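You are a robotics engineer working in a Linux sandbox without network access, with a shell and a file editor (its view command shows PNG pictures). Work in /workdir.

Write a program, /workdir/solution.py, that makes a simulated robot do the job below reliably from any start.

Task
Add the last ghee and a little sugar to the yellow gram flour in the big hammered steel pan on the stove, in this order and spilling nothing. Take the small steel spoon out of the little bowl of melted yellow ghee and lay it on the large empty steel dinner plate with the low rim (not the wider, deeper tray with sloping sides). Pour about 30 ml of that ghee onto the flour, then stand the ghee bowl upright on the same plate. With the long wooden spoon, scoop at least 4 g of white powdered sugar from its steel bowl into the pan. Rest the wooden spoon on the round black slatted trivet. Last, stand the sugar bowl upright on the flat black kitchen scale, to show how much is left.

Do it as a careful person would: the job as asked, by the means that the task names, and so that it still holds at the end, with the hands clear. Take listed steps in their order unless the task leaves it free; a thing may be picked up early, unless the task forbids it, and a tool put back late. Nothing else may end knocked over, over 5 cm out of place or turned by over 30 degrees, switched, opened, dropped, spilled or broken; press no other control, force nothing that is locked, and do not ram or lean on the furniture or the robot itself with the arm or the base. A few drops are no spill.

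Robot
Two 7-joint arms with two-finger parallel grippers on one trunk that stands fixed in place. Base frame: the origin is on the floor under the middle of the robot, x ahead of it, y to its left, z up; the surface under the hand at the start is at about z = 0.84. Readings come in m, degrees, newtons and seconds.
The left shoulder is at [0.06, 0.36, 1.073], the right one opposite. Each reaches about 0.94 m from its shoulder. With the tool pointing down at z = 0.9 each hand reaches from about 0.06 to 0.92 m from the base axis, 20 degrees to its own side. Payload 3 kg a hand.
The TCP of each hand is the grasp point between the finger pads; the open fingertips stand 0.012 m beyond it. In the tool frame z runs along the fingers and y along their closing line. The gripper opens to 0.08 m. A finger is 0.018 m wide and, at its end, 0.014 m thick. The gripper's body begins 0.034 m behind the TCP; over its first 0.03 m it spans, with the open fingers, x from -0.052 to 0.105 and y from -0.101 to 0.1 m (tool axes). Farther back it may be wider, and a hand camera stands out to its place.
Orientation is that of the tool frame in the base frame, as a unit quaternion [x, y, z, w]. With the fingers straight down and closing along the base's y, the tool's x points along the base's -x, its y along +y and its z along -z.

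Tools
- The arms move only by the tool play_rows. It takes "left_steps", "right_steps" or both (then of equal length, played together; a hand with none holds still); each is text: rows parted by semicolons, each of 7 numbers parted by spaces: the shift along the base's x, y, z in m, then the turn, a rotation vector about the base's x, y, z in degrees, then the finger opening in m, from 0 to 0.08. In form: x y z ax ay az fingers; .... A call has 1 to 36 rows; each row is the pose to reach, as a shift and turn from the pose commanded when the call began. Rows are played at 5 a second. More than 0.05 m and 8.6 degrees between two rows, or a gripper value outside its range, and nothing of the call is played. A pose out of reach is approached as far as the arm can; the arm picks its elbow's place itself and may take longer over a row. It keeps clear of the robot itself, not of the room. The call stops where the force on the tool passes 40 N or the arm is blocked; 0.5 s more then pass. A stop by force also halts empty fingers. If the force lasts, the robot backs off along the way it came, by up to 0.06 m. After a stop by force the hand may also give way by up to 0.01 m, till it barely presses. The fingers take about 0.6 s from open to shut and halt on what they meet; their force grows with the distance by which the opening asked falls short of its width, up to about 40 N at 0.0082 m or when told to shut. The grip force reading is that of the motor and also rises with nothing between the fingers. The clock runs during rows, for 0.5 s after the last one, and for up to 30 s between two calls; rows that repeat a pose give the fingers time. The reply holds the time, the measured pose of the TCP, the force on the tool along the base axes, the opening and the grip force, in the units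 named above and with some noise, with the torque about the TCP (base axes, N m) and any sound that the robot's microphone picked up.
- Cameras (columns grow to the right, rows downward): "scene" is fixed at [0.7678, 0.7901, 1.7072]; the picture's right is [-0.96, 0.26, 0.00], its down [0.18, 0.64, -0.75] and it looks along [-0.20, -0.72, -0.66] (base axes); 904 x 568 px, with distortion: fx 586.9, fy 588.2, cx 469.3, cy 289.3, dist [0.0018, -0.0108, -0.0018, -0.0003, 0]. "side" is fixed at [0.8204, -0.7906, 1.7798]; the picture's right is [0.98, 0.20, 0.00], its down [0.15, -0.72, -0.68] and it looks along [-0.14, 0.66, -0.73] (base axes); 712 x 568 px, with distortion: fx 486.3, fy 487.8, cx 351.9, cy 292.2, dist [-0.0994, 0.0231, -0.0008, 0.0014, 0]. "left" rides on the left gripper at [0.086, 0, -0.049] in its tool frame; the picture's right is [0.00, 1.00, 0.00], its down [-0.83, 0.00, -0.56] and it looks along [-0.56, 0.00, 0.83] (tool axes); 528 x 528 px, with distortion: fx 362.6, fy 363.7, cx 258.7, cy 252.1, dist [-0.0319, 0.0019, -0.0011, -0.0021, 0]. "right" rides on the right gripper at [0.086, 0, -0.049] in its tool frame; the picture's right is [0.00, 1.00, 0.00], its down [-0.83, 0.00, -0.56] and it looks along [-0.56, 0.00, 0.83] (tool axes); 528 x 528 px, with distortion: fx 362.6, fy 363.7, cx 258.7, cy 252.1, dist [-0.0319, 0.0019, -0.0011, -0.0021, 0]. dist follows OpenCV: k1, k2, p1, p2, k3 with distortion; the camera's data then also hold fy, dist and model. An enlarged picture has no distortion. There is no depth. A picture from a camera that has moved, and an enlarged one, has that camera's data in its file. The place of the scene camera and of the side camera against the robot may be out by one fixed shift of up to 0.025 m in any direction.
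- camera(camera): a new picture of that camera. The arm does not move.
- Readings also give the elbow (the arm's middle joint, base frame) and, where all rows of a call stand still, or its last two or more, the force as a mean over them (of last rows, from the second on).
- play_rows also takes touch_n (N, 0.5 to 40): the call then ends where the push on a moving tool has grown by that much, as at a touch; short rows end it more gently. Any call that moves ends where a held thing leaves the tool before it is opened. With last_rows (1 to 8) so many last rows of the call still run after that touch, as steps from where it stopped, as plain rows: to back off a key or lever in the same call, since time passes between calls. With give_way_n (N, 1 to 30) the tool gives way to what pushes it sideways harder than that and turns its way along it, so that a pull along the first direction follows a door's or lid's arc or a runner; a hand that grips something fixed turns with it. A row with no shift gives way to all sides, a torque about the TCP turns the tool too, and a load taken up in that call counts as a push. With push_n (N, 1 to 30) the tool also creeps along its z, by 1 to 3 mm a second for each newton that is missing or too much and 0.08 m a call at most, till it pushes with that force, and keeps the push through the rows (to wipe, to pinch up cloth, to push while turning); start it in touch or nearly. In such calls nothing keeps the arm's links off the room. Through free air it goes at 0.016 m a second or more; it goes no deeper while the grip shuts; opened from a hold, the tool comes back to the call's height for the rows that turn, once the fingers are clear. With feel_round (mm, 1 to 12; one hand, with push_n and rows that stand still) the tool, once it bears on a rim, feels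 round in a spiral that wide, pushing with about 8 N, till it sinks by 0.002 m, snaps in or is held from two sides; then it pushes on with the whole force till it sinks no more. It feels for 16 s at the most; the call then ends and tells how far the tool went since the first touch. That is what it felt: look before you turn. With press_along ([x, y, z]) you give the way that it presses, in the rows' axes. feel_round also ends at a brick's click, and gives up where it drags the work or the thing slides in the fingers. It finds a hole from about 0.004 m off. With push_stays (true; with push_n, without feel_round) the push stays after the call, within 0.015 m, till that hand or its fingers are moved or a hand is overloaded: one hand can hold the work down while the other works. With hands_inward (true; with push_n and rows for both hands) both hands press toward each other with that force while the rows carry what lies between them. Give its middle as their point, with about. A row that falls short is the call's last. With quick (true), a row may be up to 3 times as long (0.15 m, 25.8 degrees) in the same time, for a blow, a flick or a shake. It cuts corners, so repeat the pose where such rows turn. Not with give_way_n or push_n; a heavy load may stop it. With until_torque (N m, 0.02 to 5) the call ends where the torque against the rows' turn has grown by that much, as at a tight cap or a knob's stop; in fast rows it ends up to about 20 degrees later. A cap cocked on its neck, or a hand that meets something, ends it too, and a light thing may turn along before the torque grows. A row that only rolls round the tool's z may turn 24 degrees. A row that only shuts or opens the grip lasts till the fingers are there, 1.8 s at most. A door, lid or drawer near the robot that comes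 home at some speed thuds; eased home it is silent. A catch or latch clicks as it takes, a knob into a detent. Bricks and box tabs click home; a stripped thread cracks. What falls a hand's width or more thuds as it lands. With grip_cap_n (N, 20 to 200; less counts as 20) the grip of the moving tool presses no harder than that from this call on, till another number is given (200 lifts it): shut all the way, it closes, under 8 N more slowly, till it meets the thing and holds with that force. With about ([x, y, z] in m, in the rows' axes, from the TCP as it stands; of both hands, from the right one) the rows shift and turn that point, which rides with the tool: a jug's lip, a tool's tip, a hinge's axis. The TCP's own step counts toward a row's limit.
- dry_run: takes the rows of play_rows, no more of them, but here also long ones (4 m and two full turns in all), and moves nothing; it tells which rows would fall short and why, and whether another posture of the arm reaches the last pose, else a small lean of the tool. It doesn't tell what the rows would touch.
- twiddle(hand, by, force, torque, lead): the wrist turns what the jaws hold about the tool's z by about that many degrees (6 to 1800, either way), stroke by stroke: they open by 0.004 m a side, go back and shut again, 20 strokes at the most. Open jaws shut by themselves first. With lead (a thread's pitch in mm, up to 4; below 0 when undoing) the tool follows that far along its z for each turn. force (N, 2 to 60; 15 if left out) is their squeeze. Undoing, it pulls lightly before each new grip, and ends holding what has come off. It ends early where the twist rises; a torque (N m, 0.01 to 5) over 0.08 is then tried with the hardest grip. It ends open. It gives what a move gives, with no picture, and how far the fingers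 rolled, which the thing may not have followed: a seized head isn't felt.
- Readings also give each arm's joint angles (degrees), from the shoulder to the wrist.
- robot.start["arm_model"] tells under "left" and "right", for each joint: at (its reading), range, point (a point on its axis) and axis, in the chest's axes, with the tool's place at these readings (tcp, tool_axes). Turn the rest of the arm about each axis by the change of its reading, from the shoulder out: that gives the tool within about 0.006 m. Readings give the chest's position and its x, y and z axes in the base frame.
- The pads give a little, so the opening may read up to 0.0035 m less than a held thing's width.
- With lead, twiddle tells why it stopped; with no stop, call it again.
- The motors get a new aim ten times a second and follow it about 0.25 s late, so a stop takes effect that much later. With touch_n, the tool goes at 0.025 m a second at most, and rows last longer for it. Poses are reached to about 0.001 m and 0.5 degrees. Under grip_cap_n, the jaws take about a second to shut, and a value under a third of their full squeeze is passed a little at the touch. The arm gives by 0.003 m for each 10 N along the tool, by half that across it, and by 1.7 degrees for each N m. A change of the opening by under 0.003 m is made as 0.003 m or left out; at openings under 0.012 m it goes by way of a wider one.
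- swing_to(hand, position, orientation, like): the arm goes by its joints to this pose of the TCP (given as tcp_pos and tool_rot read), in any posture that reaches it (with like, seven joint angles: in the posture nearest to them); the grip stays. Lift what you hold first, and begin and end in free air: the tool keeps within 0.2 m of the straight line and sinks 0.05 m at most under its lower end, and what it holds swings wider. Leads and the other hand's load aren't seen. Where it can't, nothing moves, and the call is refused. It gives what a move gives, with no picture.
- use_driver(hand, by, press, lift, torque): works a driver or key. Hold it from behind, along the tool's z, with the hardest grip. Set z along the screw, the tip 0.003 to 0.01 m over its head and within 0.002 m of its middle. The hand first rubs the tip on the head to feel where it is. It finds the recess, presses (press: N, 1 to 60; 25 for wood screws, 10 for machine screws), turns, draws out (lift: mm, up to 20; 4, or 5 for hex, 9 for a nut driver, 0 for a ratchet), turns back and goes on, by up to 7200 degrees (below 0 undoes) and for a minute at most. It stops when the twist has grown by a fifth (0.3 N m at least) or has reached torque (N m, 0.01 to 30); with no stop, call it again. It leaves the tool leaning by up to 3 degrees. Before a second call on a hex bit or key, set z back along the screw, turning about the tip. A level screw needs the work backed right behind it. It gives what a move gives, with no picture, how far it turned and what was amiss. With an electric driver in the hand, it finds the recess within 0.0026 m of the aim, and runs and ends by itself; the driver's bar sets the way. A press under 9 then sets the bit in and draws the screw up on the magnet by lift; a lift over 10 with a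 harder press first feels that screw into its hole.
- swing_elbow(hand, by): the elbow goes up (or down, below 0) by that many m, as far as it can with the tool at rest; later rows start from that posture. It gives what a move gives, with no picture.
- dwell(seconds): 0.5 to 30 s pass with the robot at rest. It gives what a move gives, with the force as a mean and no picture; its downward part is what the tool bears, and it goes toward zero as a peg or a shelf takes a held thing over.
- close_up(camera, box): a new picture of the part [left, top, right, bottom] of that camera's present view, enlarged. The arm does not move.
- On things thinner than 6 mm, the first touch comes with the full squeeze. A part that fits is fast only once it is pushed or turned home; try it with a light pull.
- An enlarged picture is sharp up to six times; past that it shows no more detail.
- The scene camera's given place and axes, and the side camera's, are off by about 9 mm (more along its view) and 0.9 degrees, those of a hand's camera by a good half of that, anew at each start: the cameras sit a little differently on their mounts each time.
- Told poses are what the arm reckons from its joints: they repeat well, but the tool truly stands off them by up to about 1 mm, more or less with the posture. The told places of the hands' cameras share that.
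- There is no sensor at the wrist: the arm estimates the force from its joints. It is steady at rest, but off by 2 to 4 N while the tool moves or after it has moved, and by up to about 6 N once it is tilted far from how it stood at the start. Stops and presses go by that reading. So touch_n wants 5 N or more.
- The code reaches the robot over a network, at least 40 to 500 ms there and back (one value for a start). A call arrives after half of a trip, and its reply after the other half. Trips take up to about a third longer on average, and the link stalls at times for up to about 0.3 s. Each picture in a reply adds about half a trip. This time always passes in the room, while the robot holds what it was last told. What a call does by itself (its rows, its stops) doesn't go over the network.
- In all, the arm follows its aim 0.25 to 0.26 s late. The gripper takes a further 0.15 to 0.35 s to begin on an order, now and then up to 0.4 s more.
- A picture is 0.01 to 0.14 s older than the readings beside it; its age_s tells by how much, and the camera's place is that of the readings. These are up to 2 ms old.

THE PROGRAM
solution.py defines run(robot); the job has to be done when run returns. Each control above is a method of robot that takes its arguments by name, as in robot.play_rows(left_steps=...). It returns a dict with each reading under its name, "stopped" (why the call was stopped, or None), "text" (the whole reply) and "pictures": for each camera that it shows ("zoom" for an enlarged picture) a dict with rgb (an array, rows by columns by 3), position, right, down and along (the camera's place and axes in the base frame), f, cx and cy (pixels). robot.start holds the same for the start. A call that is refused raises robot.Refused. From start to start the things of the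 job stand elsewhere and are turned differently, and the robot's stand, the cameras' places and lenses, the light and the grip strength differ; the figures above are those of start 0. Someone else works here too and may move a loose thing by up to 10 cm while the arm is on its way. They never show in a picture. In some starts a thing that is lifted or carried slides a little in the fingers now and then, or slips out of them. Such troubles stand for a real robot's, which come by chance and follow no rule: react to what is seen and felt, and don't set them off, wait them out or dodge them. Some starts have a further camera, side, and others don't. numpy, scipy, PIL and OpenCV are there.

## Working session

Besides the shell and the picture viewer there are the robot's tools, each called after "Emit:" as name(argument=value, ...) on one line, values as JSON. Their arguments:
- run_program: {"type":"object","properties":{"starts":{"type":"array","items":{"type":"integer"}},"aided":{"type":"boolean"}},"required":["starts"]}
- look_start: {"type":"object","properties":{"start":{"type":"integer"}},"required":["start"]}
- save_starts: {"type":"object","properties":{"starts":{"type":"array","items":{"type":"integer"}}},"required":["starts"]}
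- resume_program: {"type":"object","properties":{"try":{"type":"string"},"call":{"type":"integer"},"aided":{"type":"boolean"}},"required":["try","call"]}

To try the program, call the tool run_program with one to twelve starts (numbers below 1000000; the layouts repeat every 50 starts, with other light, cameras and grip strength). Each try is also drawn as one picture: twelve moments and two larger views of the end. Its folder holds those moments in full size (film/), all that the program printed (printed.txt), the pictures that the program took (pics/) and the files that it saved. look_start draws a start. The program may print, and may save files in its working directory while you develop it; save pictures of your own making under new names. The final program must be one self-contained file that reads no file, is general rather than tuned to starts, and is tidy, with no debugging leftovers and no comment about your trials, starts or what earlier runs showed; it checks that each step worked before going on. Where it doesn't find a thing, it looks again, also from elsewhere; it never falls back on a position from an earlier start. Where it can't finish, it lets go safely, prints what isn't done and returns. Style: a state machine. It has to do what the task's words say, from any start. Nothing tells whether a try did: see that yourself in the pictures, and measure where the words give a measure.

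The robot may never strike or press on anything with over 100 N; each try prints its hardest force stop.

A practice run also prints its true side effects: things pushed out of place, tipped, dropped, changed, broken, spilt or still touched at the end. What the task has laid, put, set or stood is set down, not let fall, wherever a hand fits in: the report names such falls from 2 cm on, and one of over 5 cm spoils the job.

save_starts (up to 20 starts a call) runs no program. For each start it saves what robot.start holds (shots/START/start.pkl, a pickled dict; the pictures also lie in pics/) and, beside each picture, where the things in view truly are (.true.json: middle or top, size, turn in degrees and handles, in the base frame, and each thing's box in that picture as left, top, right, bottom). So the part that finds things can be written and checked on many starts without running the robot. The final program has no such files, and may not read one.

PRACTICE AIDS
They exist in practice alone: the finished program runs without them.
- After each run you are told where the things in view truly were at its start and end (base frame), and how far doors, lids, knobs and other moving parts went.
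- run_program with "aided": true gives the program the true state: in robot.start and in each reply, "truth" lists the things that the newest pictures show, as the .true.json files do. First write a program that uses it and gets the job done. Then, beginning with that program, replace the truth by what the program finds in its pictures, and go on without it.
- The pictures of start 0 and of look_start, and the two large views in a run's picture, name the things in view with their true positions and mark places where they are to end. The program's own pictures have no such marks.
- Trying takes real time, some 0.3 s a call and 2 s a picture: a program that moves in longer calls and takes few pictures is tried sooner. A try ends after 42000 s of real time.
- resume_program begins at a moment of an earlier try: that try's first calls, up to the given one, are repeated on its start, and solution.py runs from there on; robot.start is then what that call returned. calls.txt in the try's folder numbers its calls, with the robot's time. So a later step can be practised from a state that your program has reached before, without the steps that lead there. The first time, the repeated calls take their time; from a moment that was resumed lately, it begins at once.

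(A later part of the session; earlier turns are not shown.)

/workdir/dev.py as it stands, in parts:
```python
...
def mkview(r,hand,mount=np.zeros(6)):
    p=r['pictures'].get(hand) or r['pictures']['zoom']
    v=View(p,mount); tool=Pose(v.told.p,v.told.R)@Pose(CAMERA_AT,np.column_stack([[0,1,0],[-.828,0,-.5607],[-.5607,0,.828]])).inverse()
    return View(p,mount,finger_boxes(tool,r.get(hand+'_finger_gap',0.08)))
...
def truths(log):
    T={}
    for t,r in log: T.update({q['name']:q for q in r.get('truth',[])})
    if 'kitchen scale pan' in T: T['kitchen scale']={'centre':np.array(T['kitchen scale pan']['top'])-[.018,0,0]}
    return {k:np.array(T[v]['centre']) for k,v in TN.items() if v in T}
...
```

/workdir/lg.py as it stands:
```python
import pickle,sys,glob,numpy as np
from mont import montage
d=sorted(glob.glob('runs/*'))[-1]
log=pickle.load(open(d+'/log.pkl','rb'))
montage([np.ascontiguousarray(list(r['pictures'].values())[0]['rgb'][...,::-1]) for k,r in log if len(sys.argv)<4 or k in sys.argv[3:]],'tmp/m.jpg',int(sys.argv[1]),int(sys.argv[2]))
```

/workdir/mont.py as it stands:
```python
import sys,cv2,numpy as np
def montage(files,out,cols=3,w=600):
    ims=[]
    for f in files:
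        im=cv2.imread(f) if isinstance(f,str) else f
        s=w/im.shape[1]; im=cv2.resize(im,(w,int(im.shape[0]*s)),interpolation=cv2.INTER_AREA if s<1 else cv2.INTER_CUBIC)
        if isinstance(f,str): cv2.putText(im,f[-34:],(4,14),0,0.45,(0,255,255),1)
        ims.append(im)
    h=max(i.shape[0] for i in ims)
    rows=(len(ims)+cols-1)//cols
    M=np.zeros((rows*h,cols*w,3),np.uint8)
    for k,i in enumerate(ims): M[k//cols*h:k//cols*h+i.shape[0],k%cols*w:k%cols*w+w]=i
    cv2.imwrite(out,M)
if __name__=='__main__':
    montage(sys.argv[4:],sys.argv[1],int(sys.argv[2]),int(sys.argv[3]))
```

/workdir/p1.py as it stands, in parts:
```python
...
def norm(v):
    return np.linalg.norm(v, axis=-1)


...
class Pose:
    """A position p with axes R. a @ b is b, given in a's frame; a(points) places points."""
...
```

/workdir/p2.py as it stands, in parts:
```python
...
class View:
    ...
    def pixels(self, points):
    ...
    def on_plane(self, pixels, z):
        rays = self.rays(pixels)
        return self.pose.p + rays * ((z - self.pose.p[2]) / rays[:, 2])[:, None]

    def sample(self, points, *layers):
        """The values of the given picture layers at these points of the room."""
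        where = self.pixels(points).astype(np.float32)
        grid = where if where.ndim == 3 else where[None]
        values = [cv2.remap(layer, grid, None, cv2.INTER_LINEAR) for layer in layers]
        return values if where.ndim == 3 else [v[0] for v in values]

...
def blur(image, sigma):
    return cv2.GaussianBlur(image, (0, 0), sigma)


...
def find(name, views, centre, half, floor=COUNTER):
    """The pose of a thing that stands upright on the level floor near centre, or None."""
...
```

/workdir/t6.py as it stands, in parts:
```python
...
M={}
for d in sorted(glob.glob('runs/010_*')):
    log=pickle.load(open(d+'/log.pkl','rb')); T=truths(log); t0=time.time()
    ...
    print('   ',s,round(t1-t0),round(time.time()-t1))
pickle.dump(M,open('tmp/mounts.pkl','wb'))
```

View /workdir/start0/pics/000_scene.png

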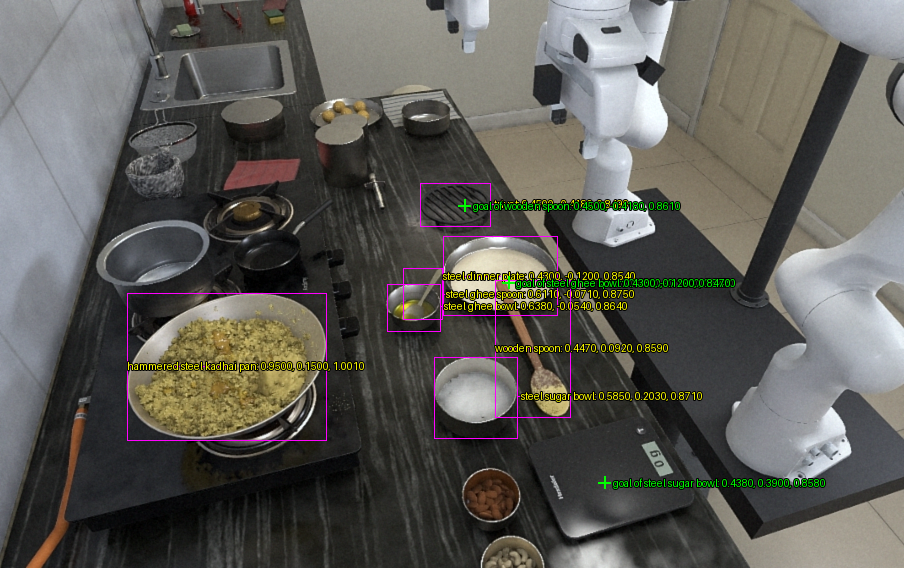

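```bash
cd /workdir; n=$(wc -l < base.py); for d in 006 008 009; do echo "#### $d"; sed -n '/^def run/,$p' runs/${d}_start0/solution.py; done
```

```text
#### 006
def run(robot):
    st={'r':robot.start}
    L=Arm(robot,'left',st); Rr=Arm(robot,'right',st)
    T=truth(robot.start)
    log=[]
    def keep(tag,r):
        log.append((tag,{k:v for k,v in r.items()}))
    g=np.array(T['steel ghee bowl']['centre']); pl=np.array(T['steel dinner plate']['centre'])
    sp=T['steel ghee spoon']; u=hdir(sp['yaw']); t=np.radians(29); u3=u*np.cos(t)+Z*np.sin(t); n3=-u*np.sin(t)+Z*np.cos(t)
    L.go([0.45,0.4,1.3])
    P=np.array(sp['centre'])+0.048*u3+0.004*n3
    R=frame(u3,-n3)
    Rr.go(P+0.08*n3,R,0.035)
    Rr.go(P+0.005*n3,step=0.015); show(Rr,'at')
    keep('at',robot.camera(camera='right'))
    grip(Rr,0,3); show(Rr,'shut')
    Rr.go(Rr.p+[0,0,0.035]+0.005*u,step=0.006); robot.dwell(seconds=2)
    keep('up',robot.close_up(camera='scene',box=[340,220,500,350]))
    Rr.go(Rr.p+[0,0,0.04],step=0.02); show(Rr,'up')
    keep('up',robot.camera(camera='right'))
    u2=hdir(-180); mid=pl+[0.0,0.0,0]
    u2=hdir(-90); mid=pl+[-0.055,0.0,0]
    Q=mid+0.048*u2; Q[2]=0.95
    Rr.go(Q,frame(u2,-Z),step=0.02)
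    Q[2]=0.868; Rr.go(Q,step=0.02)
    Q[2]=0.845; Rr.go(Q,step=0.003,touch_n=5); show(Rr,'down')
    keep('dn',robot.camera(camera='right'))
    grip(Rr,0.025); Rr.go(Rr.p+[0,0,0.1])
    Rr.look_at(g,0.2,0,5)
    keep('g',robot.close_up(camera='right',box=[140,130,380,370]))
    Rr.look_at(g,0.22,0,35)
    keep('g',robot.close_up(camera='right',box=[140,130,380,370]))
    Rr.look_at(pl,0.3,0,5)
    keep('p',robot.camera(camera='right'))
    Rr.go([0.45,-0.4,1.25],down())
    pickle.dump(log,open('log.pkl','wb'))
#### 008
def run(robot):
    st={'r':robot.start}
    L=Arm(robot,'left',st); Rr=Arm(robot,'right',st)
    log=[]
    def keep(tag,r):
        log.append((tag,{k:v for k,v in r.items()}))
    g=np.array([0.6385,-0.054,0.888]); pan=np.array([0.95,0.15,1.041]); sc=np.array([0.445,0.39,0.906])
    # bowl frame: x = tool x heading, z up, origin rim centre
    def B(a): return rot(Z,a)
    s=np.radians(13)
    pg=np.array([0,0.0495,-0.011]); Rg=frame(np.array([1.,0,0]),np.array([0,-np.sin(s),-np.cos(s)]))
    def tool(c,Rb): return c+Rb@pg,Rb@Rg
    def mv(c,Rb,**kw): return L.go(*tool(np.array(c),Rb),**kw)
    L.go([0.5,0.3,1.2],down(-60)); 
    def pick(c,a):
        mv(c+[0,0,0.08],B(a),g=0.03); mv(c,B(a),step=0.02); grip(L,0,3); show(L,'shut')
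    def weigh():
        mv(sc+[0,0,0.2],B(90),step=0.025,turn=4); mv(sc+[0,0,0.01],B(90),step=0.02); mv(sc-[0,0,0.005],B(90),step=0.003,touch_n=5); show(L,'set')
        grip(L,0.025); L.go(L.p+[0,0,0.08])
        p,R=L.p,L.R
        L.look_at(sc-[0,0,.03],0.2,-90,5)
        keep('lv',robot.close_up(camera='left',box=[130,120,390,380]))
        L.look_at(sc-[0,0,.03],0.22,-90,35)
        keep('lv2',robot.close_up(camera='left',box=[130,120,390,380]))
        L.look_at([0.335,0.39,0.858],0.25,-90,5)
        keep('w',robot.close_up(camera='left',box=[190,190,330,310]))
        L.go(p,R)
    pick(g,90)
    keep('held0',robot.camera(camera='left'))
    mv(g+[0,0,0.2],B(90),step=0.015)
    keep('held1',robot.camera(camera='left'))
    weigh()
    for ang,hold in ((52,3),(60,1),(60,6),(66,4),(72,4),(80,4)):
        c=np.array(truth(robot.camera(camera='left'))['steel ghee bowl']['centre'])+[0,0,0.024]
        pick(c,90)
        a=-13
        mv([c[0],c[1],1.13],B(90),step=0.02)
        lip=pan+hdir(a)*-0.055; l0=np.array([-0.053,0,0])
        def pose(th):
            Rb=B(a+47)@rot([0,1,0],-th); q=lip.copy(); q[2]=np.interp(th,[0,45],[1.125,1.08]); q+=hdir(a)*np.interp(th,[0,35],[-0.16,0])
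            return (*tool(q-Rb@l0,Rb),0)
        L.go(*pose(0)[:2],step=0.02); show(L,'pre')
        ths=list(np.arange(4,41,4))+list(np.linspace(41,ang,int((ang-40)/1.5)))
        L.play([pose(t) for t in ths]); show(L,'tilt'); print('err',L.p-pose(ang)[0],np.degrees(Rot.from_matrix(L.R@pose(ang)[1].T).magnitude()))
        if ang in(52,66): keep('pour',robot.close_up(camera='scene',box=[100,170,400,450])); keep('pourh',robot.camera(camera='left'))
        robot.dwell(seconds=hold)
        L.play([pose(t) for t in np.linspace(ang,0,16)[1:]])
        weigh()
    pickle.dump(log,open('log.pkl','wb'))
#### 009
def run(robot):
    st={'r':robot.start}
    L=Arm(robot,'left',st); Rr=Arm(robot,'right',st)
    log=[]
    def keep(tag,r):
        log.append((tag,{k:v for k,v in r.items()}))
    s0=np.array([0.585,0.203,0.902]); pan=np.array([0.95,0.15,1.041]); sc=np.array([0.445,0.39,0.92])
    def B(a): return rot(Z,a)
    s=np.radians(5)
    pg=np.array([0,-0.0675,-0.009]); Rg=frame(np.array([1.,0,0]),np.array([0,np.sin(s),-np.cos(s)]))
    def tool(c,Rb): return c+Rb@pg,Rb@Rg
    def mv(c,Rb,**kw): return L.go(*tool(np.array(c),Rb),**kw)
    def move(a,b):
        mv(a+[0,0,0.08],B(120),g=0.03); mv(a,B(120),step=0.02); grip(L,0,3); show(L,'shut')
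        mv([a[0],a[1],0.98],B(120),step=0.015); mv([b[0],b[1],0.98],B(120),step=0.02)
        mv(b+[0,0,0.012],B(120),step=0.02); mv(b-[0,0,0.005],B(120),step=0.003,touch_n=5); show(L,'set')
        grip(L,0.025); L.go(L.p+[0,0,0.1])
    def read():
        L.look_at([0.335,0.39,0.858],0.3,-60,5); keep('w',robot.close_up(camera='left',box=[190,190,330,310]))
    L.go([0.5,0.3,1.2],down(-60))
    move(s0,sc); read(); move(sc,s0)
    L.go([0.5,0.45,1.15],down(-60))
    # wooden spoon frame: origin tip, x toward tip, z up
    def S(a,pitch,roll=0): return rot(Z,a)@rot([0,1,0],pitch)@rot([1,0,0],roll)
    S0=S(90,6); tip0=np.array([0.447,0.092,0.859])+0.166*S0[:,0]
    lam=np.radians(25); Lg=0.27
    ps=np.array([-Lg,0,0.002]); Rs=frame(np.array([-1.,0,0]),np.array([np.sin(lam),0,-np.cos(lam)]))
    def ts(tip,Sm): return np.array(tip)+Sm@ps,Sm@Rs
    p,R=ts(tip0,S0)
    Rr.go(p+[0,0,0.1],R,0.045); Rr.go(p,step=0.02); keep('at',robot.camera(camera='right')); grip(Rr,0,3); show(Rr,'shut')
    Rr.go(p+[0,0,0.12],step=0.015); keep('up',robot.camera(camera='right')); show(Rr,'up')
    a=50; d=hdir(a); c=np.array([s0[0],s0[1],0])
    def way(pts,step=0.006,turn=2.5,**kw):
        poses=[]; p,R=Rr.p,Rr.R
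        for q in pts:
            poses+=Rr.line(p,R,*q,0,step,turn); p,R=q
        return Rr.play(poses,**kw)
    W=lambda x,z,pitch: ts(c+d*x+Z*z,S(a,pitch))
    Rr.go(*W(-0.01,0.96,20),step=0.03); Rr.go(*W(-0.02,0.915,45),step=0.03); show(Rr,'pre')
    L.look_at(s0,0.27,-130,45)
    def pic(t): keep(t,robot.close_up(camera='left',box=[110,100,410,400]))
    pic('s')
    way([W(-0.015,0.885,45),W(0.005,0.858,45)]); show(Rr,'in'); pic('s')
    way([W(0.035,0.855,35),W(0.048,0.860,27)]); show(Rr,'fw'); pic('s')
    way([W(0.052,0.872,21),W(0.05,0.90,8)]); show(Rr,'lv'); pic('s')
    way([W(0.045,0.92,0)]); robot.dwell(seconds=1); pic('s'); keep('up',robot.camera(camera='right'))
    way([W(0.045,1.09,0)],step=0.012)
    L.go([0.55,0.5,1.25],down(-60,10))
    a2=30; hc=pan+hdir(a2)*-0.055; hc[2]=1.085
    H=lambda roll: ts(hc+0.045*hdir(a2),S(a2,0,roll))
    way([H(0)],step=0.012); show(Rr,'pan')
    L.look_at(hc,0.3,-50,50); pic('p')
    for roll in (-30,-50,-70,-100):
        way([H(roll)],turn=4); robot.dwell(seconds=0.5); show(Rr,'roll'); 
        if roll==-50: pic('p'); L.go([0.5,0.55,1.3],down(-30,10))
        else: keep('p',robot.close_up(camera='scene',box=[120,200,400,440]))
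    way([H(-50),H(0)],turn=6,step=0.03); keep('p',robot.close_up(camera='scene',box=[120,200,400,440]))
    Rr.go(*ts([0.7,-0.25,1.1],S(20,0)))
    move(s0,sc); read()
    pickle.dump(log,open('log.pkl','wb'))
```

```bash
cd /workdir; cat tab.py; python3 - <<'E'
import json,glob
for s in range(0,50,1):
    T={}
    for f in glob.glob(f'shots/{s}/pics/*.true.json'):
        d=json.load(open(f))
        L=d if isinstance(d,list) else d.get('things',d)
        for t in L: T[t['name']]=t
    if s==0:
        print(list(T)); print(T['steel ghee spoon'],T['wooden spoon'],T['trivet'])
    def c(n): 
        return ('%6.3f %6.3f'%tuple(T[n]['centre'][:2])) if n in T else '     -      -'
    print(s,'pan',c('hammered steel kadhai pan'),'| pl',c('steel dinner plate'),'| g',c('steel ghee bowl'),'| su',c('steel sugar bowl'),'| tr',c('trivet'),'| w',c('wooden spoon'))
E
```

```text
import json,glob,pickle,sys,os
for s in sorted(int(x) for x in os.listdir('shots')):
    st=pickle.load(open(f'shots/{s}/start.pkl','rb'))
    print(s,st['left_tcp_pos'],st['right_tcp_pos'],st['chest position'],{c:([round(v,2) for v in p['position'].tolist()],p['rgb'].shape[:2],p['f']) for c,p in st['pictures'].items() if c in('scene','side')}, st['pictures']['left']['f'],st['pictures']['left']['rgb'].shape[:2])
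['steel ghee spoon', 'steel dinner plate', 'steel ghee bowl', 'hammered steel kadhai pan', 'wooden spoon', 'steel sugar bowl', 'trivet', 'kitchen scale pan']
{'name': 'steel ghee spoon', 'centre': [0.611, -0.071, 0.875], 'size': [0.141, 0.047, 0.01], 'yaw': -140.0, 'tilt': 29, 'foot_top_z': [0.836, 0.914], 'box': [53, 174, 136, 216]} {'name': 'wooden spoon', 'centre': [0.447, 0.092, 0.859], 'size': [0.332, 0.062, 0.012], 'yaw': -90.0, 'tilt': 6, 'foot_top_z': [0.836, 0.882], 'box': [63, 51, 315, 102]} {'name': 'trivet', 'centre': [0.45, -0.418, 0.849], 'size': [0.18, 0.18, 0.018], 'yaw': 109.0, 'tilt': 0, 'foot_top_z': [0.84, 0.858]}
0 pan  0.950  0.150 | pl  0.430 -0.120 | g  0.638 -0.054 | su  0.585  0.203 | tr  0.450 -0.418 | w  0.447  0.092
1 pan  0.900  0.150 | pl  0.380 -0.120 | g  0.589 -0.053 | su  0.659  0.243 | tr  0.419 -0.375 | w  0.397  0.092
2 pan  0.900  0.100 | pl  0.380 -0.170 | g  0.589 -0.103 | su  0.618  0.129 | tr  0.660 -0.342 | w  0.397  0.042
3 pan  0.900  0.100 | pl  0.380 -0.170 | g  0.588 -0.104 | su  0.657  0.167 | tr  0.643 -0.368 | w  0.397  0.042
4 pan  0.900  0.150 | pl  0.380 -0.120 | g  0.589 -0.053 | su  0.629  0.188 | tr  0.417 -0.395 | w  0.397  0.092
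5 pan  0.850  0.150 | pl  0.330 -0.120 | g  0.539 -0.053 | su  0.623  0.212 | tr  0.325 -0.432 | w  0.347  0.092
6 pan  0.850  0.050 | pl  0.330 -0.220 | g  0.538 -0.154 | su  0.566  0.104 | tr  0.308 -0.524 | w  0.347 -0.008
7 pan  0.900  0.050 | pl  0.380 -0.220 | g  0.589 -0.153 | su  0.676  0.078 | tr  0.550 -0.390 | w  0.397 -0.008
8 pan  0.850  0.150 | pl  0.330 -0.120 | g  0.539 -0.053 | su  0.496  0.166 | tr  0.586 -0.271 | w  0.347  0.092
9 pan  0.850  0.100 | pl  0.330 -0.170 | g  0.538 -0.104 | su  0.562  0.172 | tr  0.570 -0.320 | w  0.347  0.042
10 pan  0.850  0.100 | pl  0.330 -0.170 | g  0.539 -0.103 | su  0.599  0.138 | tr  0.500 -0.340 | w  0.347  0.042
11 pan  0.950  0.150 | pl  0.430 -0.120 | g  0.639 -0.053 | su  0.672  0.202 | tr  0.478 -0.392 | w  0.447  0.092
12 pan  0.850  0.150 | pl  0.330 -0.120 | g  0.539 -0.053 | su  0.569  0.227 | tr  0.500 -0.290 | w  0.347  0.092
13 pan  0.850  0.150 | pl  0.330 -0.120 | g  0.538 -0.054 | su  0.600  0.193 | tr  0.325 -0.391 | w  0.347  0.092
14 pan  0.850  0.150 | pl  0.330 -0.120 | g  0.538 -0.054 | su  0.468  0.186 | tr  0.374 -0.375 | w  0.347  0.092
15 pan  0.900  0.050 | pl  0.380 -0.220 | g  0.588 -0.154 | su  0.608  0.120 | tr  0.626 -0.374 | w  0.397 -0.008
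16 pan  0.900  0.100 | pl  0.380 -0.170 | g  0.589 -0.103 | su  0.573  0.188 | tr  0.645 -0.341 | w  0.397  0.042
17 pan  0.850  0.150 | pl  0.330 -0.120 | g  0.538 -0.054 | su  0.499  0.185 | tr  0.614 -0.330 | w  0.347  0.092
18 pan  0.850  0.100 | pl  0.330 -0.170 | g  0.538 -0.104 | su  0.573  0.150 | tr  0.500 -0.340 | w  0.347  0.042
19 pan  0.950  0.150 | pl  0.430 -0.120 | g  0.639 -0.053 | su  0.596  0.201 | tr  0.455 -0.392 | w  0.447  0.092
20 pan  0.900  0.150 | pl  0.380 -0.120 | g  0.589 -0.053 | su  0.590  0.238 | tr  0.416 -0.443 | w  0.397  0.092
21 pan  0.950  0.150 | pl  0.430 -0.120 | g  0.639 -0.053 | su  0.656  0.233 | tr  0.677 -0.326 | w  0.447  0.092
22 pan  0.900  0.100 | pl  0.380 -0.170 | g  0.589 -0.103 | su  0.605  0.177 | tr  0.550 -0.340 | w  0.397  0.042
23 pan  0.900  0.150 | pl  0.380 -0.120 | g  0.588 -0.054 | su  0.620  0.166 | tr  0.659 -0.291 | w  0.397  0.092
24 pan  0.950  0.150 | pl  0.430 -0.120 | g  0.638 -0.054 | su  0.717  0.228 | tr  0.676 -0.279 | w  0.447  0.092
25 pan  0.850  0.150 | pl  0.330 -0.120 | g  0.539 -0.053 | su  0.582  0.236 | tr  0.599 -0.275 | w  0.347  0.092
26 pan  0.900  0.150 | pl  0.380 -0.120 | g  0.588 -0.054 | su  0.620  0.169 | tr  0.351 -0.390 | w  0.397  0.092
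27 pan  0.850  0.150 | pl  0.330 -0.120 | g  0.539 -0.053 | su  0.569  0.177 | tr  0.385 -0.386 | w  0.347  0.092
28 pan  0.900  0.050 | pl  0.380 -0.220 | g  0.589 -0.153 | su  0.579  0.079 | tr  0.407 -0.523 | w  0.397 -0.008
29 pan  0.850  0.150 | pl  0.330 -0.120 | g  0.539 -0.053 | su  0.542  0.232 | tr  0.598 -0.242 | w  0.347  0.092
30 pan  0.900  0.050 | pl  0.380 -0.220 | g  0.588 -0.154 | su  0.629  0.123 | tr  0.645 -0.422 | w  0.397 -0.008
31 pan  0.900  0.100 | pl  0.380 -0.170 | g  0.589 -0.103 | su  0.612  0.132 | tr  0.616 -0.370 | w  0.397  0.042
32 pan  0.850  0.050 | pl  0.330 -0.220 | g  0.538 -0.154 | su  0.589  0.073 | tr  0.500 -0.390 | w  0.347 -0.008
33 pan  0.900  0.100 | pl  0.380 -0.170 | g  0.589 -0.103 | su  0.674  0.174 | tr  0.674 -0.323 | w  0.397  0.042
34 pan  0.900  0.100 | pl  0.380 -0.170 | g  0.588 -0.104 | su  0.606  0.153 | tr  0.369 -0.462 | w  0.397  0.042
35 pan  0.900  0.100 | pl  0.380 -0.170 | g  0.589 -0.103 | su  0.637  0.169 | tr  0.550 -0.340 | w  0.397  0.042
36 pan  0.900  0.200 | pl  0.380 -0.070 | g  0.589 -0.004 | su  0.654  0.280 | tr  0.446 -0.410 | w  0.397  0.142
37 pan  0.850  0.100 | pl  0.330 -0.170 | g  0.539 -0.103 | su  0.568  0.179 | tr  0.312 -0.401 | w  0.347  0.042
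38 pan  0.900  0.150 | pl  0.380 -0.120 | g  0.589 -0.053 | su  0.649  0.242 | tr  0.615 -0.286 | w  0.397  0.092
39 pan  0.850  0.150 | pl  0.330 -0.120 | g  0.538 -0.054 | su  0.586  0.225 | tr  0.360 -0.414 | w  0.347  0.092
40 pan  0.850  0.150 | pl  0.330 -0.120 | g  0.538 -0.054 | su  0.588  0.217 | tr  0.614 -0.274 | w  0.347  0.092
41 pan  0.900  0.100 | pl  0.380 -0.170 | g  0.588 -0.104 | su  0.675  0.123 | tr  0.394 -0.458 | w  0.397  0.042
42 pan  0.950  0.150 | pl  0.430 -0.120 | g  0.639 -0.053 | su  0.691  0.170 | tr  0.438 -0.412 | w  0.447  0.092
43 pan  0.850  0.150 | pl  0.330 -0.120 | g  0.538 -0.054 | su  0.613  0.214 | tr  0.561 -0.320 | w  0.347  0.092
44 pan  0.900  0.050 | pl  0.380 -0.220 | g  0.588 -0.154 | su  0.545  0.085 | tr  0.421 -0.446 | w  0.397 -0.008
45 pan  0.850  0.050 | pl  0.330 -0.220 | g  0.538 -0.154 | su  0.591  0.122 | tr  0.500 -0.390 | w  0.347 -0.008
46 pan  0.950  0.100 | pl  0.430 -0.170 | g  0.639 -0.103 | su  0.634  0.144 | tr  0.600 -0.340 | w  0.447  0.042
47 pan  0.950  0.150 | pl  0.430 -0.120 | g  0.639 -0.053 | su  0.632  0.185 | tr  0.676 -0.266 | w  0.447  0.092
48 pan  0.850  0.100 | pl  0.330 -0.170 | g  0.539 -0.103 | su  0.589  0.145 | tr  0.595 -0.342 | w  0.347  0.042
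49 pan  0.950  0.150 | pl  0.430 -0.120 | g  0.639 -0.053 | su  0.605  0.186 | tr  0.438 -0.372 | w  0.447  0.092
```

```bash
cd /workdir; cat > t8.py <<'E'
from dev import *
log=pickle.load(open('runs/008_start0/log.pkl','rb'))
ims=[np.ascontiguousarray(list(r['pictures'].values())[0]['rgb'][...,::-1]) for k,r in log if k=='lv']
ims2=[np.ascontiguousarray(list(r['pictures'].values())[0]['rgb'][...,::-1]) for k,r in log if k=='lv2']
montage(ims[:4]+ims2[:4],'tmp/m.jpg',4,450)
E
python3 t8.py
```

```text
(no output)
```

View /workdir/tmp/m.jpg

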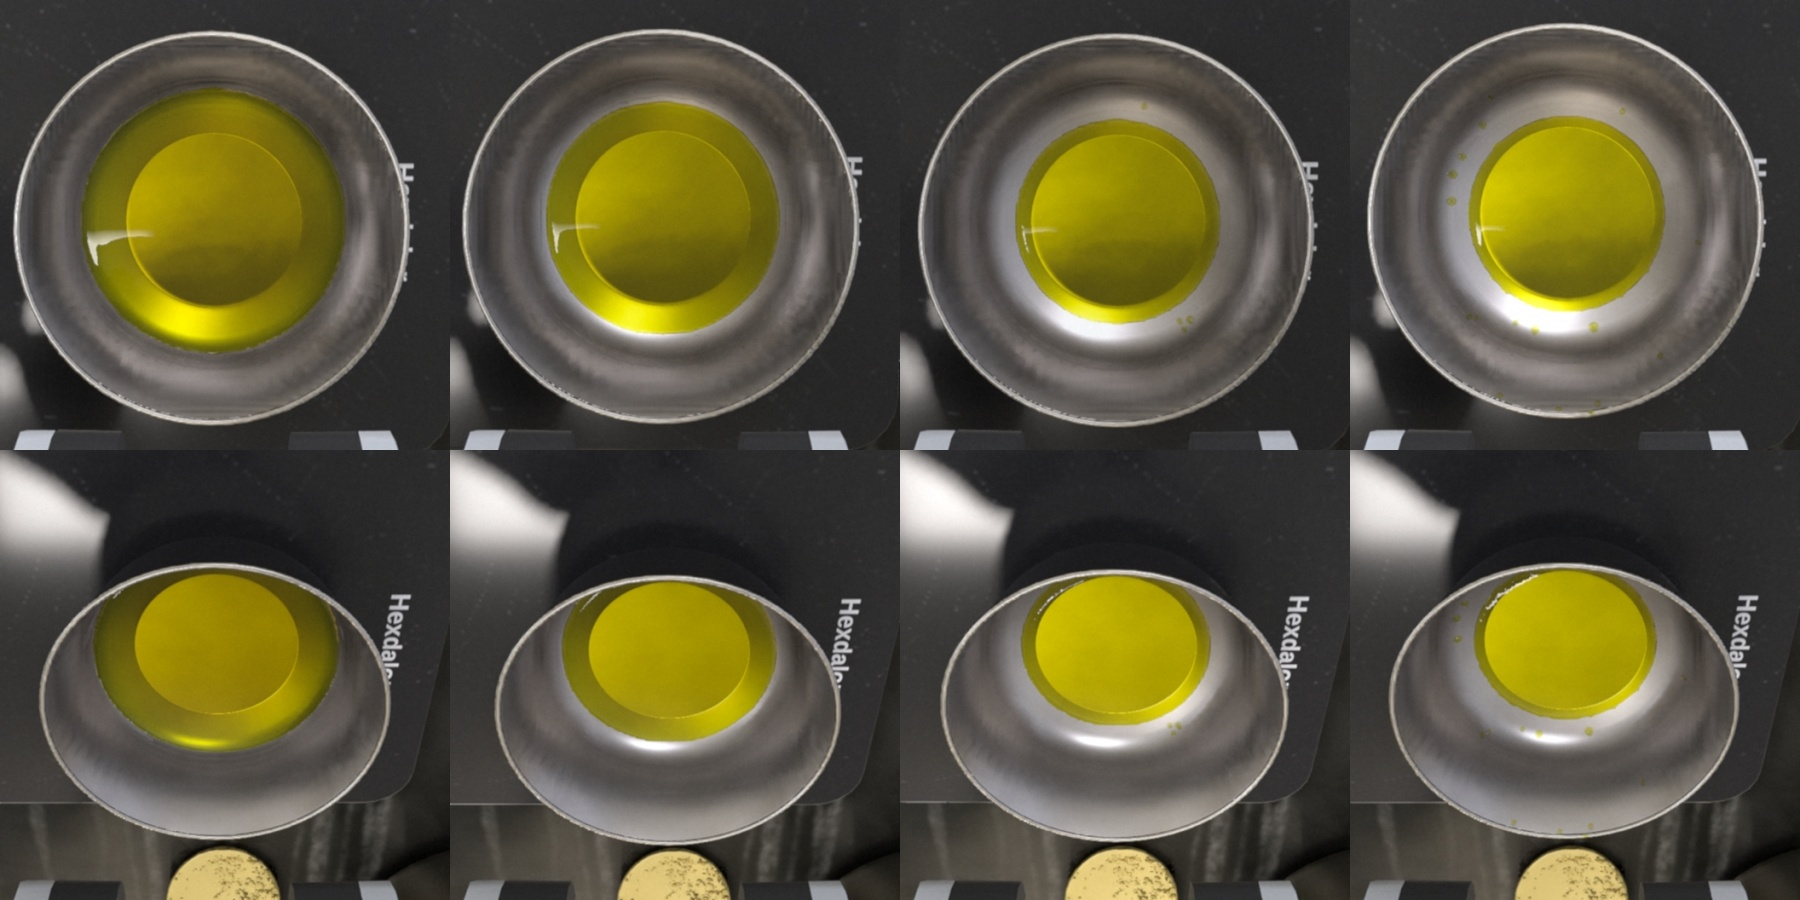

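```bash
cd /workdir; cat > t8.py <<'E'
from dev import *
log=pickle.load(open('runs/008_start0/log.pkl','rb'))
ML=np.r_[.002,.002,.0015,np.radians([.03,.04,-.16])]
MR=np.r_[-.002,-.0019,.0012,np.radians([.44,.1,.07])]
def rimfit(v,c,R=0.0523):
    # bright thin rim: ridge along radial lines
    c=np.array(c,float)
    for it in range(3):
        ang=np.radians(np.arange(0,360,3)); d=np.column_stack([np.cos(ang),np.sin(ang),0*ang])
        t=np.arange(-.004,.004,.0001)/(1+it*.5)
        P=c+d[:,None]*(R+t)[None,:,None]
        g,fr=v.sample(P,blur(v.grey,.7),v.free)
        gr=-np.gradient(g,axis=1); k=gr.argmax(1); ok=(fr.min(1)>.99)&(gr.max(1)>.02)
        px=v.pixels(P[np.arange(len(k)),k])[ok]
        f=lambda q: (norm((v.on_plane(px,q[2])-q)[:,:2])-R)*1000
        s=least_squares(f,c,loss='soft_l1',f_scale=.1); c=s.x
    return c,np.median(abs(s.fun))
def yedge(v,c):
    r,g,b=np.moveaxis(v.rgb+8,-1,0); y=blur(1-b/g,.7)
    m=(y>.45).astype(np.uint8); m=cv2.morphologyEx(m,cv2.MORPH_OPEN,np.ones((7,7)))
    cs,_=cv2.findContours(m,cv2.RETR_EXTERNAL,cv2.CHAIN_APPROX_NONE)
    px=max(cs,key=cv2.contourArea)[:,0].astype(float)
    px=px[norm((v.on_plane(px,c[2])-c)[:,:2])<.0495]
    return px
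W=[126,104,92,89,83,79,76]
tops=[r for k,r in log if k=='lv']; obl=[r for k,r in log if k=='lv2']
for w,a,b in zip(W,tops,obl):
    va,vb=mkview(a,'left',ML),mkview(b,'left',ML)
    p=find('ghee bowl',[va,vb],[.445,.39],.02,.858)
    if p is None: p=Pose([.445,.39,.906])
    (ca,ea),(cb,eb)=rimfit(va,p.p),rimfit(vb,p.p)
    pa,pb=yedge(va,ca),yedge(vb,cb)
    f=lambda q: np.r_[norm((va.on_plane(pa,ca[2]-q[1])-ca)[:,:2])-q[0],norm((vb.on_plane(pb,cb[2]-q[1])-cb)[:,:2])-q[0]]*1000
    s=least_squares(f,[.04,.038],loss='soft_l1',f_scale=.1)
    print(w,ca,cb,'%.2f %.2f'%(ea,eb),'r,depth',s.x*1000,np.median(abs(s.fun)))
E
python3 t8.py
```

```text
126 [0.4439 0.3908 0.9096] [0.4441 0.3934 0.9097] 0.09 0.10 r,depth [41.9051 34.6054] 0.14317000175686004
104 [0.4445 0.3885 0.9095] [0.4444 0.3919 0.9095] 0.06 0.11 r,depth [37.8311 39.323 ] 0.12917556147067077
92 [0.4444 0.3889 0.9094] [0.4441 0.3925 0.9096] 0.05 0.11 r,depth [33.5551 41.6948] 0.13773466507558535
89 [0.4443 0.3906 0.9098] [0.4444 0.394  0.9097] 0.05 0.09 r,depth [32.158  41.9888] 0.12348444107668222Traceback (most recent call last):
  File "/workdir/t8.py", line 31, in <module>
    (ca,ea),(cb,eb)=rimfit(va,p.p),rimfit(vb,p.p)
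                    ~~~~~~^^^^^^^^
  File "/workdir/t8.py", line 16, in rimfit
    s=least_squares(f,c,loss='soft_l1',f_scale=.1); c=s.x
    return func(*args, **kwargs)
    vector_fun = VectorFunction(
        fun_wrapped,
    ...<6 lines>...
        workers=workers
    )
    self._update_fun()
    ~~~~~~~~~~~~~~~~^^
    self.f = self.fun_wrapped(xp_copy(self.x))
             ~~~~~~~~~~~~~~~~^^^^^^^^^^^^^^^^^
    return np.atleast_1d(self.fun(x))
                         ~~~~~~~~^^^
    return self.f(x, *self.args, **self.kwargs)
           ~~~~~~^^^^^^^^^^^^^^^^^^^^^^^^^^^^^^
  File "/workdir/t8.py", line 15, in <lambda>
    f=lambda q: (norm((v.on_plane(px,q[2])-q)[:,:2])-R)*1000
                       ~~~~~~~~~~^^^^^^^^^
  File "<string>", line 206, in on_plane
  File "<string>", line 202, in rays
cv2.error: OpenCV(4.12.0) /io/opencv/modules/calib3d/src/undistort.dispatch.cpp:347: error: (-215:Assertion failed) CV_IS_MAT(_src) && CV_IS_MAT(_dst) && (_src->rows == 1 || _src->cols == 1) && (_dst->rows == 1 || _dst->cols == 1) && _src->cols + _src->rows - 1 == _dst->rows + _dst->cols - 1 && (CV_MAT_TYPE(_src->type) == CV_32FC2 || CV_MAT_TYPE(_src->type) == CV_64FC2) && (CV_MAT_TYPE(_dst->type) == CV_32FC2 || CV_MAT_TYPE(_dst->type) == CV_64FC2) in function 'cvUndistortPointsInternal'
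```

```bash
cd /workdir; python3 - <<'E'
import json,glob
T={}
for f in glob.glob(f'shots/0/pics/*.true.json'):
    d=json.load(open(f))
    L=d if isinstance(d,list) else d.get('things',d)
    for t in L: T[t['name']]=t
for t in T.values(): print({k:v for k,v in t.items() if k!='box'})
E
sed -i 's/R=0.0523/R=0.0535/; s/\[.445,.39\],.02,.858)/[.445,.39],.04,.858)/; s/    (ca,ea),(cb,eb)=/    print(p.p); (ca,ea),(cb,eb)=/' t8.py; sed -i 's/^exec.*/exec(open("p1.py").read()+open("p2.py").read())/' dev.py; python3 t8.py 2>&1 | cut -c1-200 | head -20; python3 lg.py 7 250 lv lv2 w
```

```text
{'name': 'steel ghee spoon', 'centre': [0.611, -0.071, 0.875], 'size': [0.141, 0.047, 0.01], 'yaw': -140.0, 'tilt': 29, 'foot_top_z': [0.836, 0.914]}
{'name': 'steel dinner plate', 'centre': [0.43, -0.12, 0.854], 'size': [0.246, 0.242, 0.027], 'yaw': -90.0, 'tilt': 0, 'foot_top_z': [0.84, 0.867]}
{'name': 'steel ghee bowl', 'centre': [0.638, -0.054, 0.864], 'size': [0.106, 0.103, 0.048], 'yaw': -90.0, 'tilt': 0, 'foot_top_z': [0.84, 0.888]}
{'name': 'hammered steel kadhai pan', 'centre': [0.95, 0.15, 1.001], 'size': [0.28, 0.28, 0.08], 'yaw': -90.0, 'tilt': 0, 'foot_top_z': [0.961, 1.041]}
{'name': 'wooden spoon', 'centre': [0.447, 0.092, 0.859], 'size': [0.332, 0.062, 0.012], 'yaw': -90.0, 'tilt': 6, 'foot_top_z': [0.836, 0.882]}
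{'name': 'steel sugar bowl', 'centre': [0.585, 0.203, 0.871], 'size': [0.14, 0.136, 0.062], 'yaw': 165.0, 'tilt': 0, 'foot_top_z': [0.84, 0.902]}
{'name': 'trivet', 'centre': [0.45, -0.418, 0.849], 'size': [0.18, 0.18, 0.018], 'yaw': 109.0, 'tilt': 0, 'foot_top_z': [0.84, 0.858]}
{'name': 'kitchen scale pan', 'top': [0.438, 0.39, 0.858], 'size': [0.146, 0.14], 'yaw': -90.0}
[0.4439 0.3898 0.906 ]
126 [0.4438 0.3904 0.9059] [0.444  0.3907 0.9064] 0.09 0.08 r,depth [42.8687 35.4052] 0.14427192892706164
[0.4443 0.3874 0.906 ]
104 [0.4445 0.3881 0.9057] [0.4444 0.3891 0.9062] 0.06 0.11 r,depth [38.7015 40.2344] 0.1342442661303178
[0.4439 0.388  0.906 ]
92 [0.4443 0.3886 0.9056] [0.4441 0.3897 0.9062] 0.05 0.09 r,depth [34.3279 42.6533] 0.1353395396534937
[0.4441 0.3901 0.906 ]
89 [0.4442 0.3903 0.906 ] [0.4444 0.3913 0.9063] 0.05 0.10 r,depth [32.8942 42.9497] 0.12234122220482202
[0.4443 0.3884 0.906 ]
83 [0.4442 0.3891 0.9059] [0.4444 0.3901 0.9062] 0.06 0.11 r,depth [31.8695 44.4703] 0.11807299766410442
[0.4435 0.3885 0.906 ]
79 [0.4433 0.3893 0.9058] [0.4435 0.3903 0.9062] 0.06 0.10 r,depth [23.2635 45.4954] 2.2840251354512042
[0.445 0.39  0.906]
Traceback (most recent call last):
  File "/workdir/t8.py", line 34, in <module>
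    s=least_squares(f,[.04,.038],loss='soft_l1',f_scale=.1)
```

```bash
cd /workdir; cat > t9.py <<'E'
from dev import *
log=pickle.load(open('runs/008_start0/log.pkl','rb'))
g=lambda t:[np.ascontiguousarray(list(r['pictures'].values())[0]['rgb'][...,::-1]) for k,r in log if k in t]
montage(g(['lv'])[4:]+g(['held0','held1','pourh'])+g(['pour'])[:1],'tmp/m.jpg',4,450)
E
python3 t9.py
```

```text
(no output)
```

View /workdir/tmp/m.jpg

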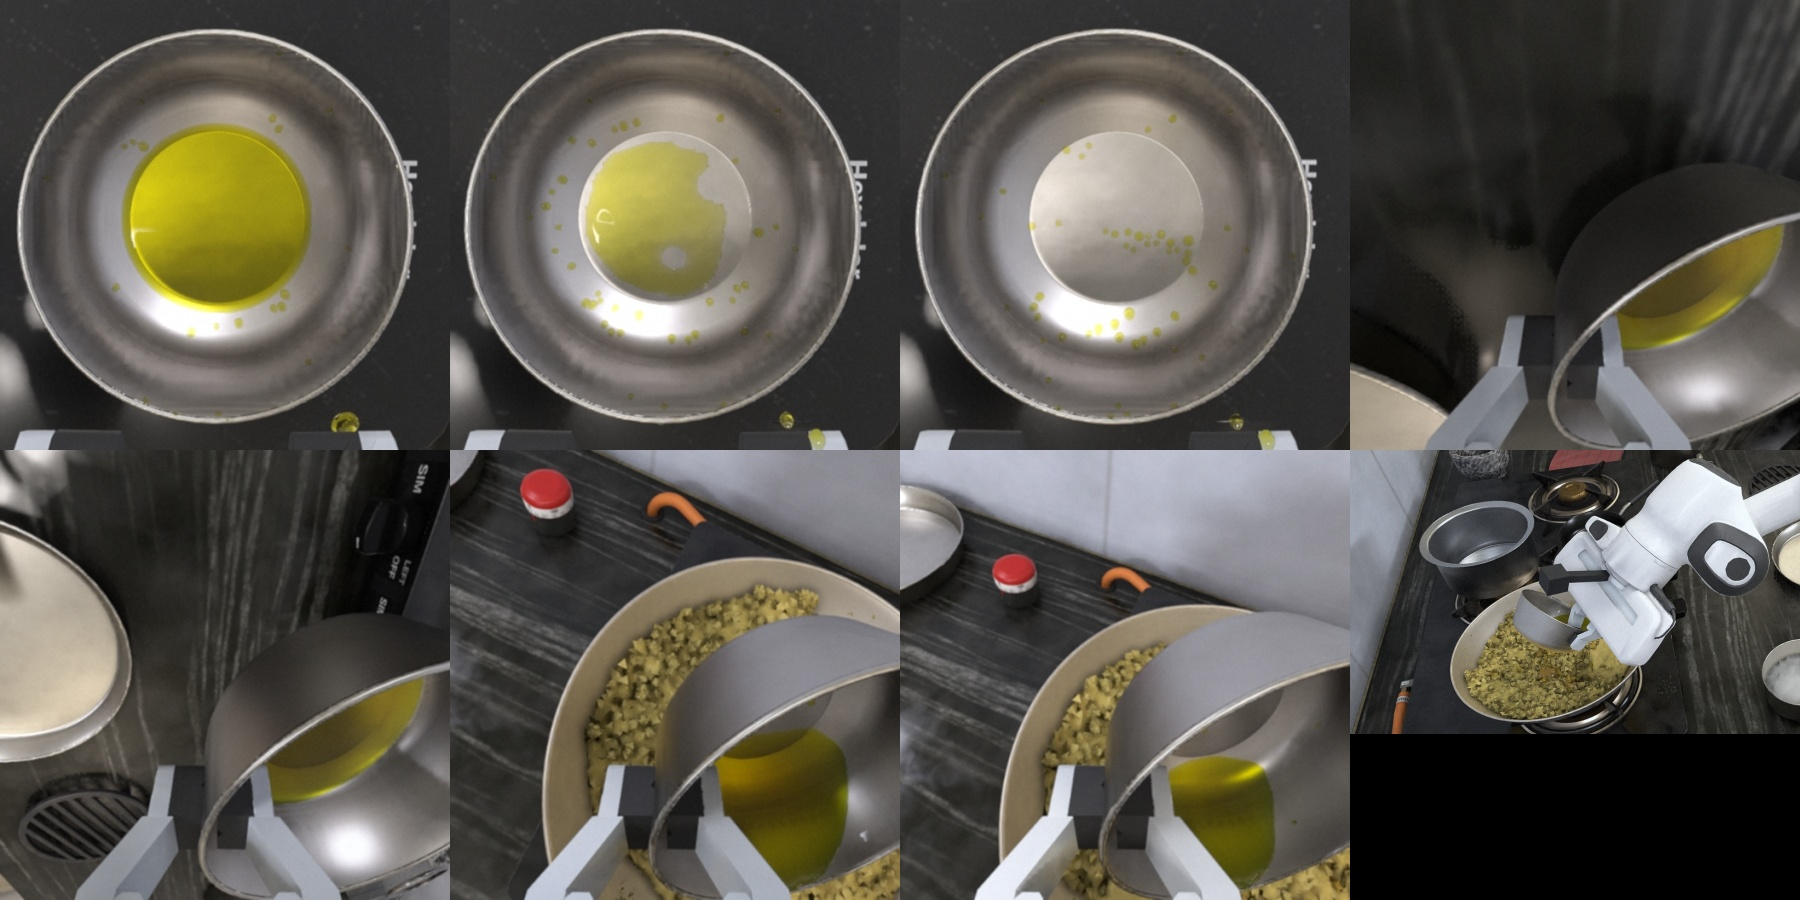

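```bash
cd /workdir; cat > t10.py <<'E'
from dev import *
src=open('t8.py').read(); exec(src[src.index('def rimfit'):src.index('W=[')])
M=pickle.load(open('tmp/mounts.pkl','rb'))
ims=[]
for d in sorted(glob.glob('runs/010_*')):
    log=pickle.load(open(d+'/log.pkl','rb')); T=truths(log)
    mr=M[d,'right']
    va,vb=[mkview(r,'right',mr) for k,r in log if k=='gs']
    p=find('ghee bowl',[va,vb],T['ghee bowl'],.03)
    (ca,ea),(cb,eb)=rimfit(va,p.p),rimfit(vb,p.p)
    pa,pb=yedge(va,ca),yedge(vb,cb)
    f=lambda q: np.r_[norm((va.on_plane(pa,ca[2]-q[1])-ca)[:,:2])-q[0],norm((vb.on_plane(pb,cb[2]-q[1])-cb)[:,:2])-q[0]]*1000
    s=least_squares(f,[.042,.035],loss='cauchy',f_scale=.2)
    print(d[-3:],ca,cb,'%.2f %.2f'%(ea,eb),'r,depth',s.x*1000,np.median(abs(s.fun)))
    for v in (va,vb):
        u=v.pixels(p.p).astype(int); ims.append(np.ascontiguousarray(v.rgb[max(0,u[1]-140):u[1]+140,max(0,u[0]-140):u[0]+140,::-1]).astype(np.uint8))
montage(ims,'tmp/m.jpg',6,300)
E
python3 t10.py
```

```text
101 [ 0.5876 -0.0523  0.8877] [ 0.5876 -0.0528  0.8883] 0.11 0.17 r,depth [42.6663 34.5742] 1.4045599718104165
102 [ 0.5875 -0.1035  0.8886] [ 0.5874 -0.1031  0.8889] 0.10 0.15 r,depth [42.589  35.1405] 1.805861070819946
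103 [ 0.5888 -0.1033  0.8871] [ 0.5893 -0.1032  0.8874] 0.10 0.21 r,depth [42.7522 34.6035] 1.4495036075453382
106 [ 0.5372 -0.153   0.8876] [ 0.5372 -0.153   0.8876] 0.11 0.16 r,depth [42.6601 34.4046] 1.2850263142656568
107 [ 0.587  -0.1531  0.8892] [ 0.5858 -0.1523  0.889 ] 0.13 0.19 r,depth [42.2774 34.9392] 2.07028277640766
108 [ 0.5386 -0.0526  0.887 ] [ 0.5392 -0.0533  0.8873] 0.13 0.14 r,depth [42.89 35.62] 1.881872979493663
114 [ 0.5386 -0.0533  0.8891] [ 0.538  -0.0531  0.8892] 0.13 0.21 r,depth [42.6915 35.1818] 1.9267513685825715
119 [ 0.6392 -0.0541  0.8884] [ 0.6392 -0.0539  0.8889] 0.12 0.16 r,depth [42.7121 35.2353] 1.6267480237271357
124 [ 0.6383 -0.0547  0.8888] [ 0.6379 -0.054   0.8894] 0.12 0.22 r,depth [42.8055 34.2741] 1.320982253351803
130 [ 0.5885 -0.1533  0.8881] [ 0.5884 -0.1539  0.8884] 0.14 0.17 r,depth [42.7915 35.9716] 2.567821502810222
133 [ 0.5876 -0.1047  0.8896] [ 0.5874 -0.1037  0.8901] 0.10 0.20 r,depth [42.4629 35.1781] 2.258301281051707
136 [ 0.5874 -0.0038  0.8881] [ 0.588  -0.0039  0.8883] 0.12 0.18 r,depth [42.8281 34.9035] 1.2937961039854589
```

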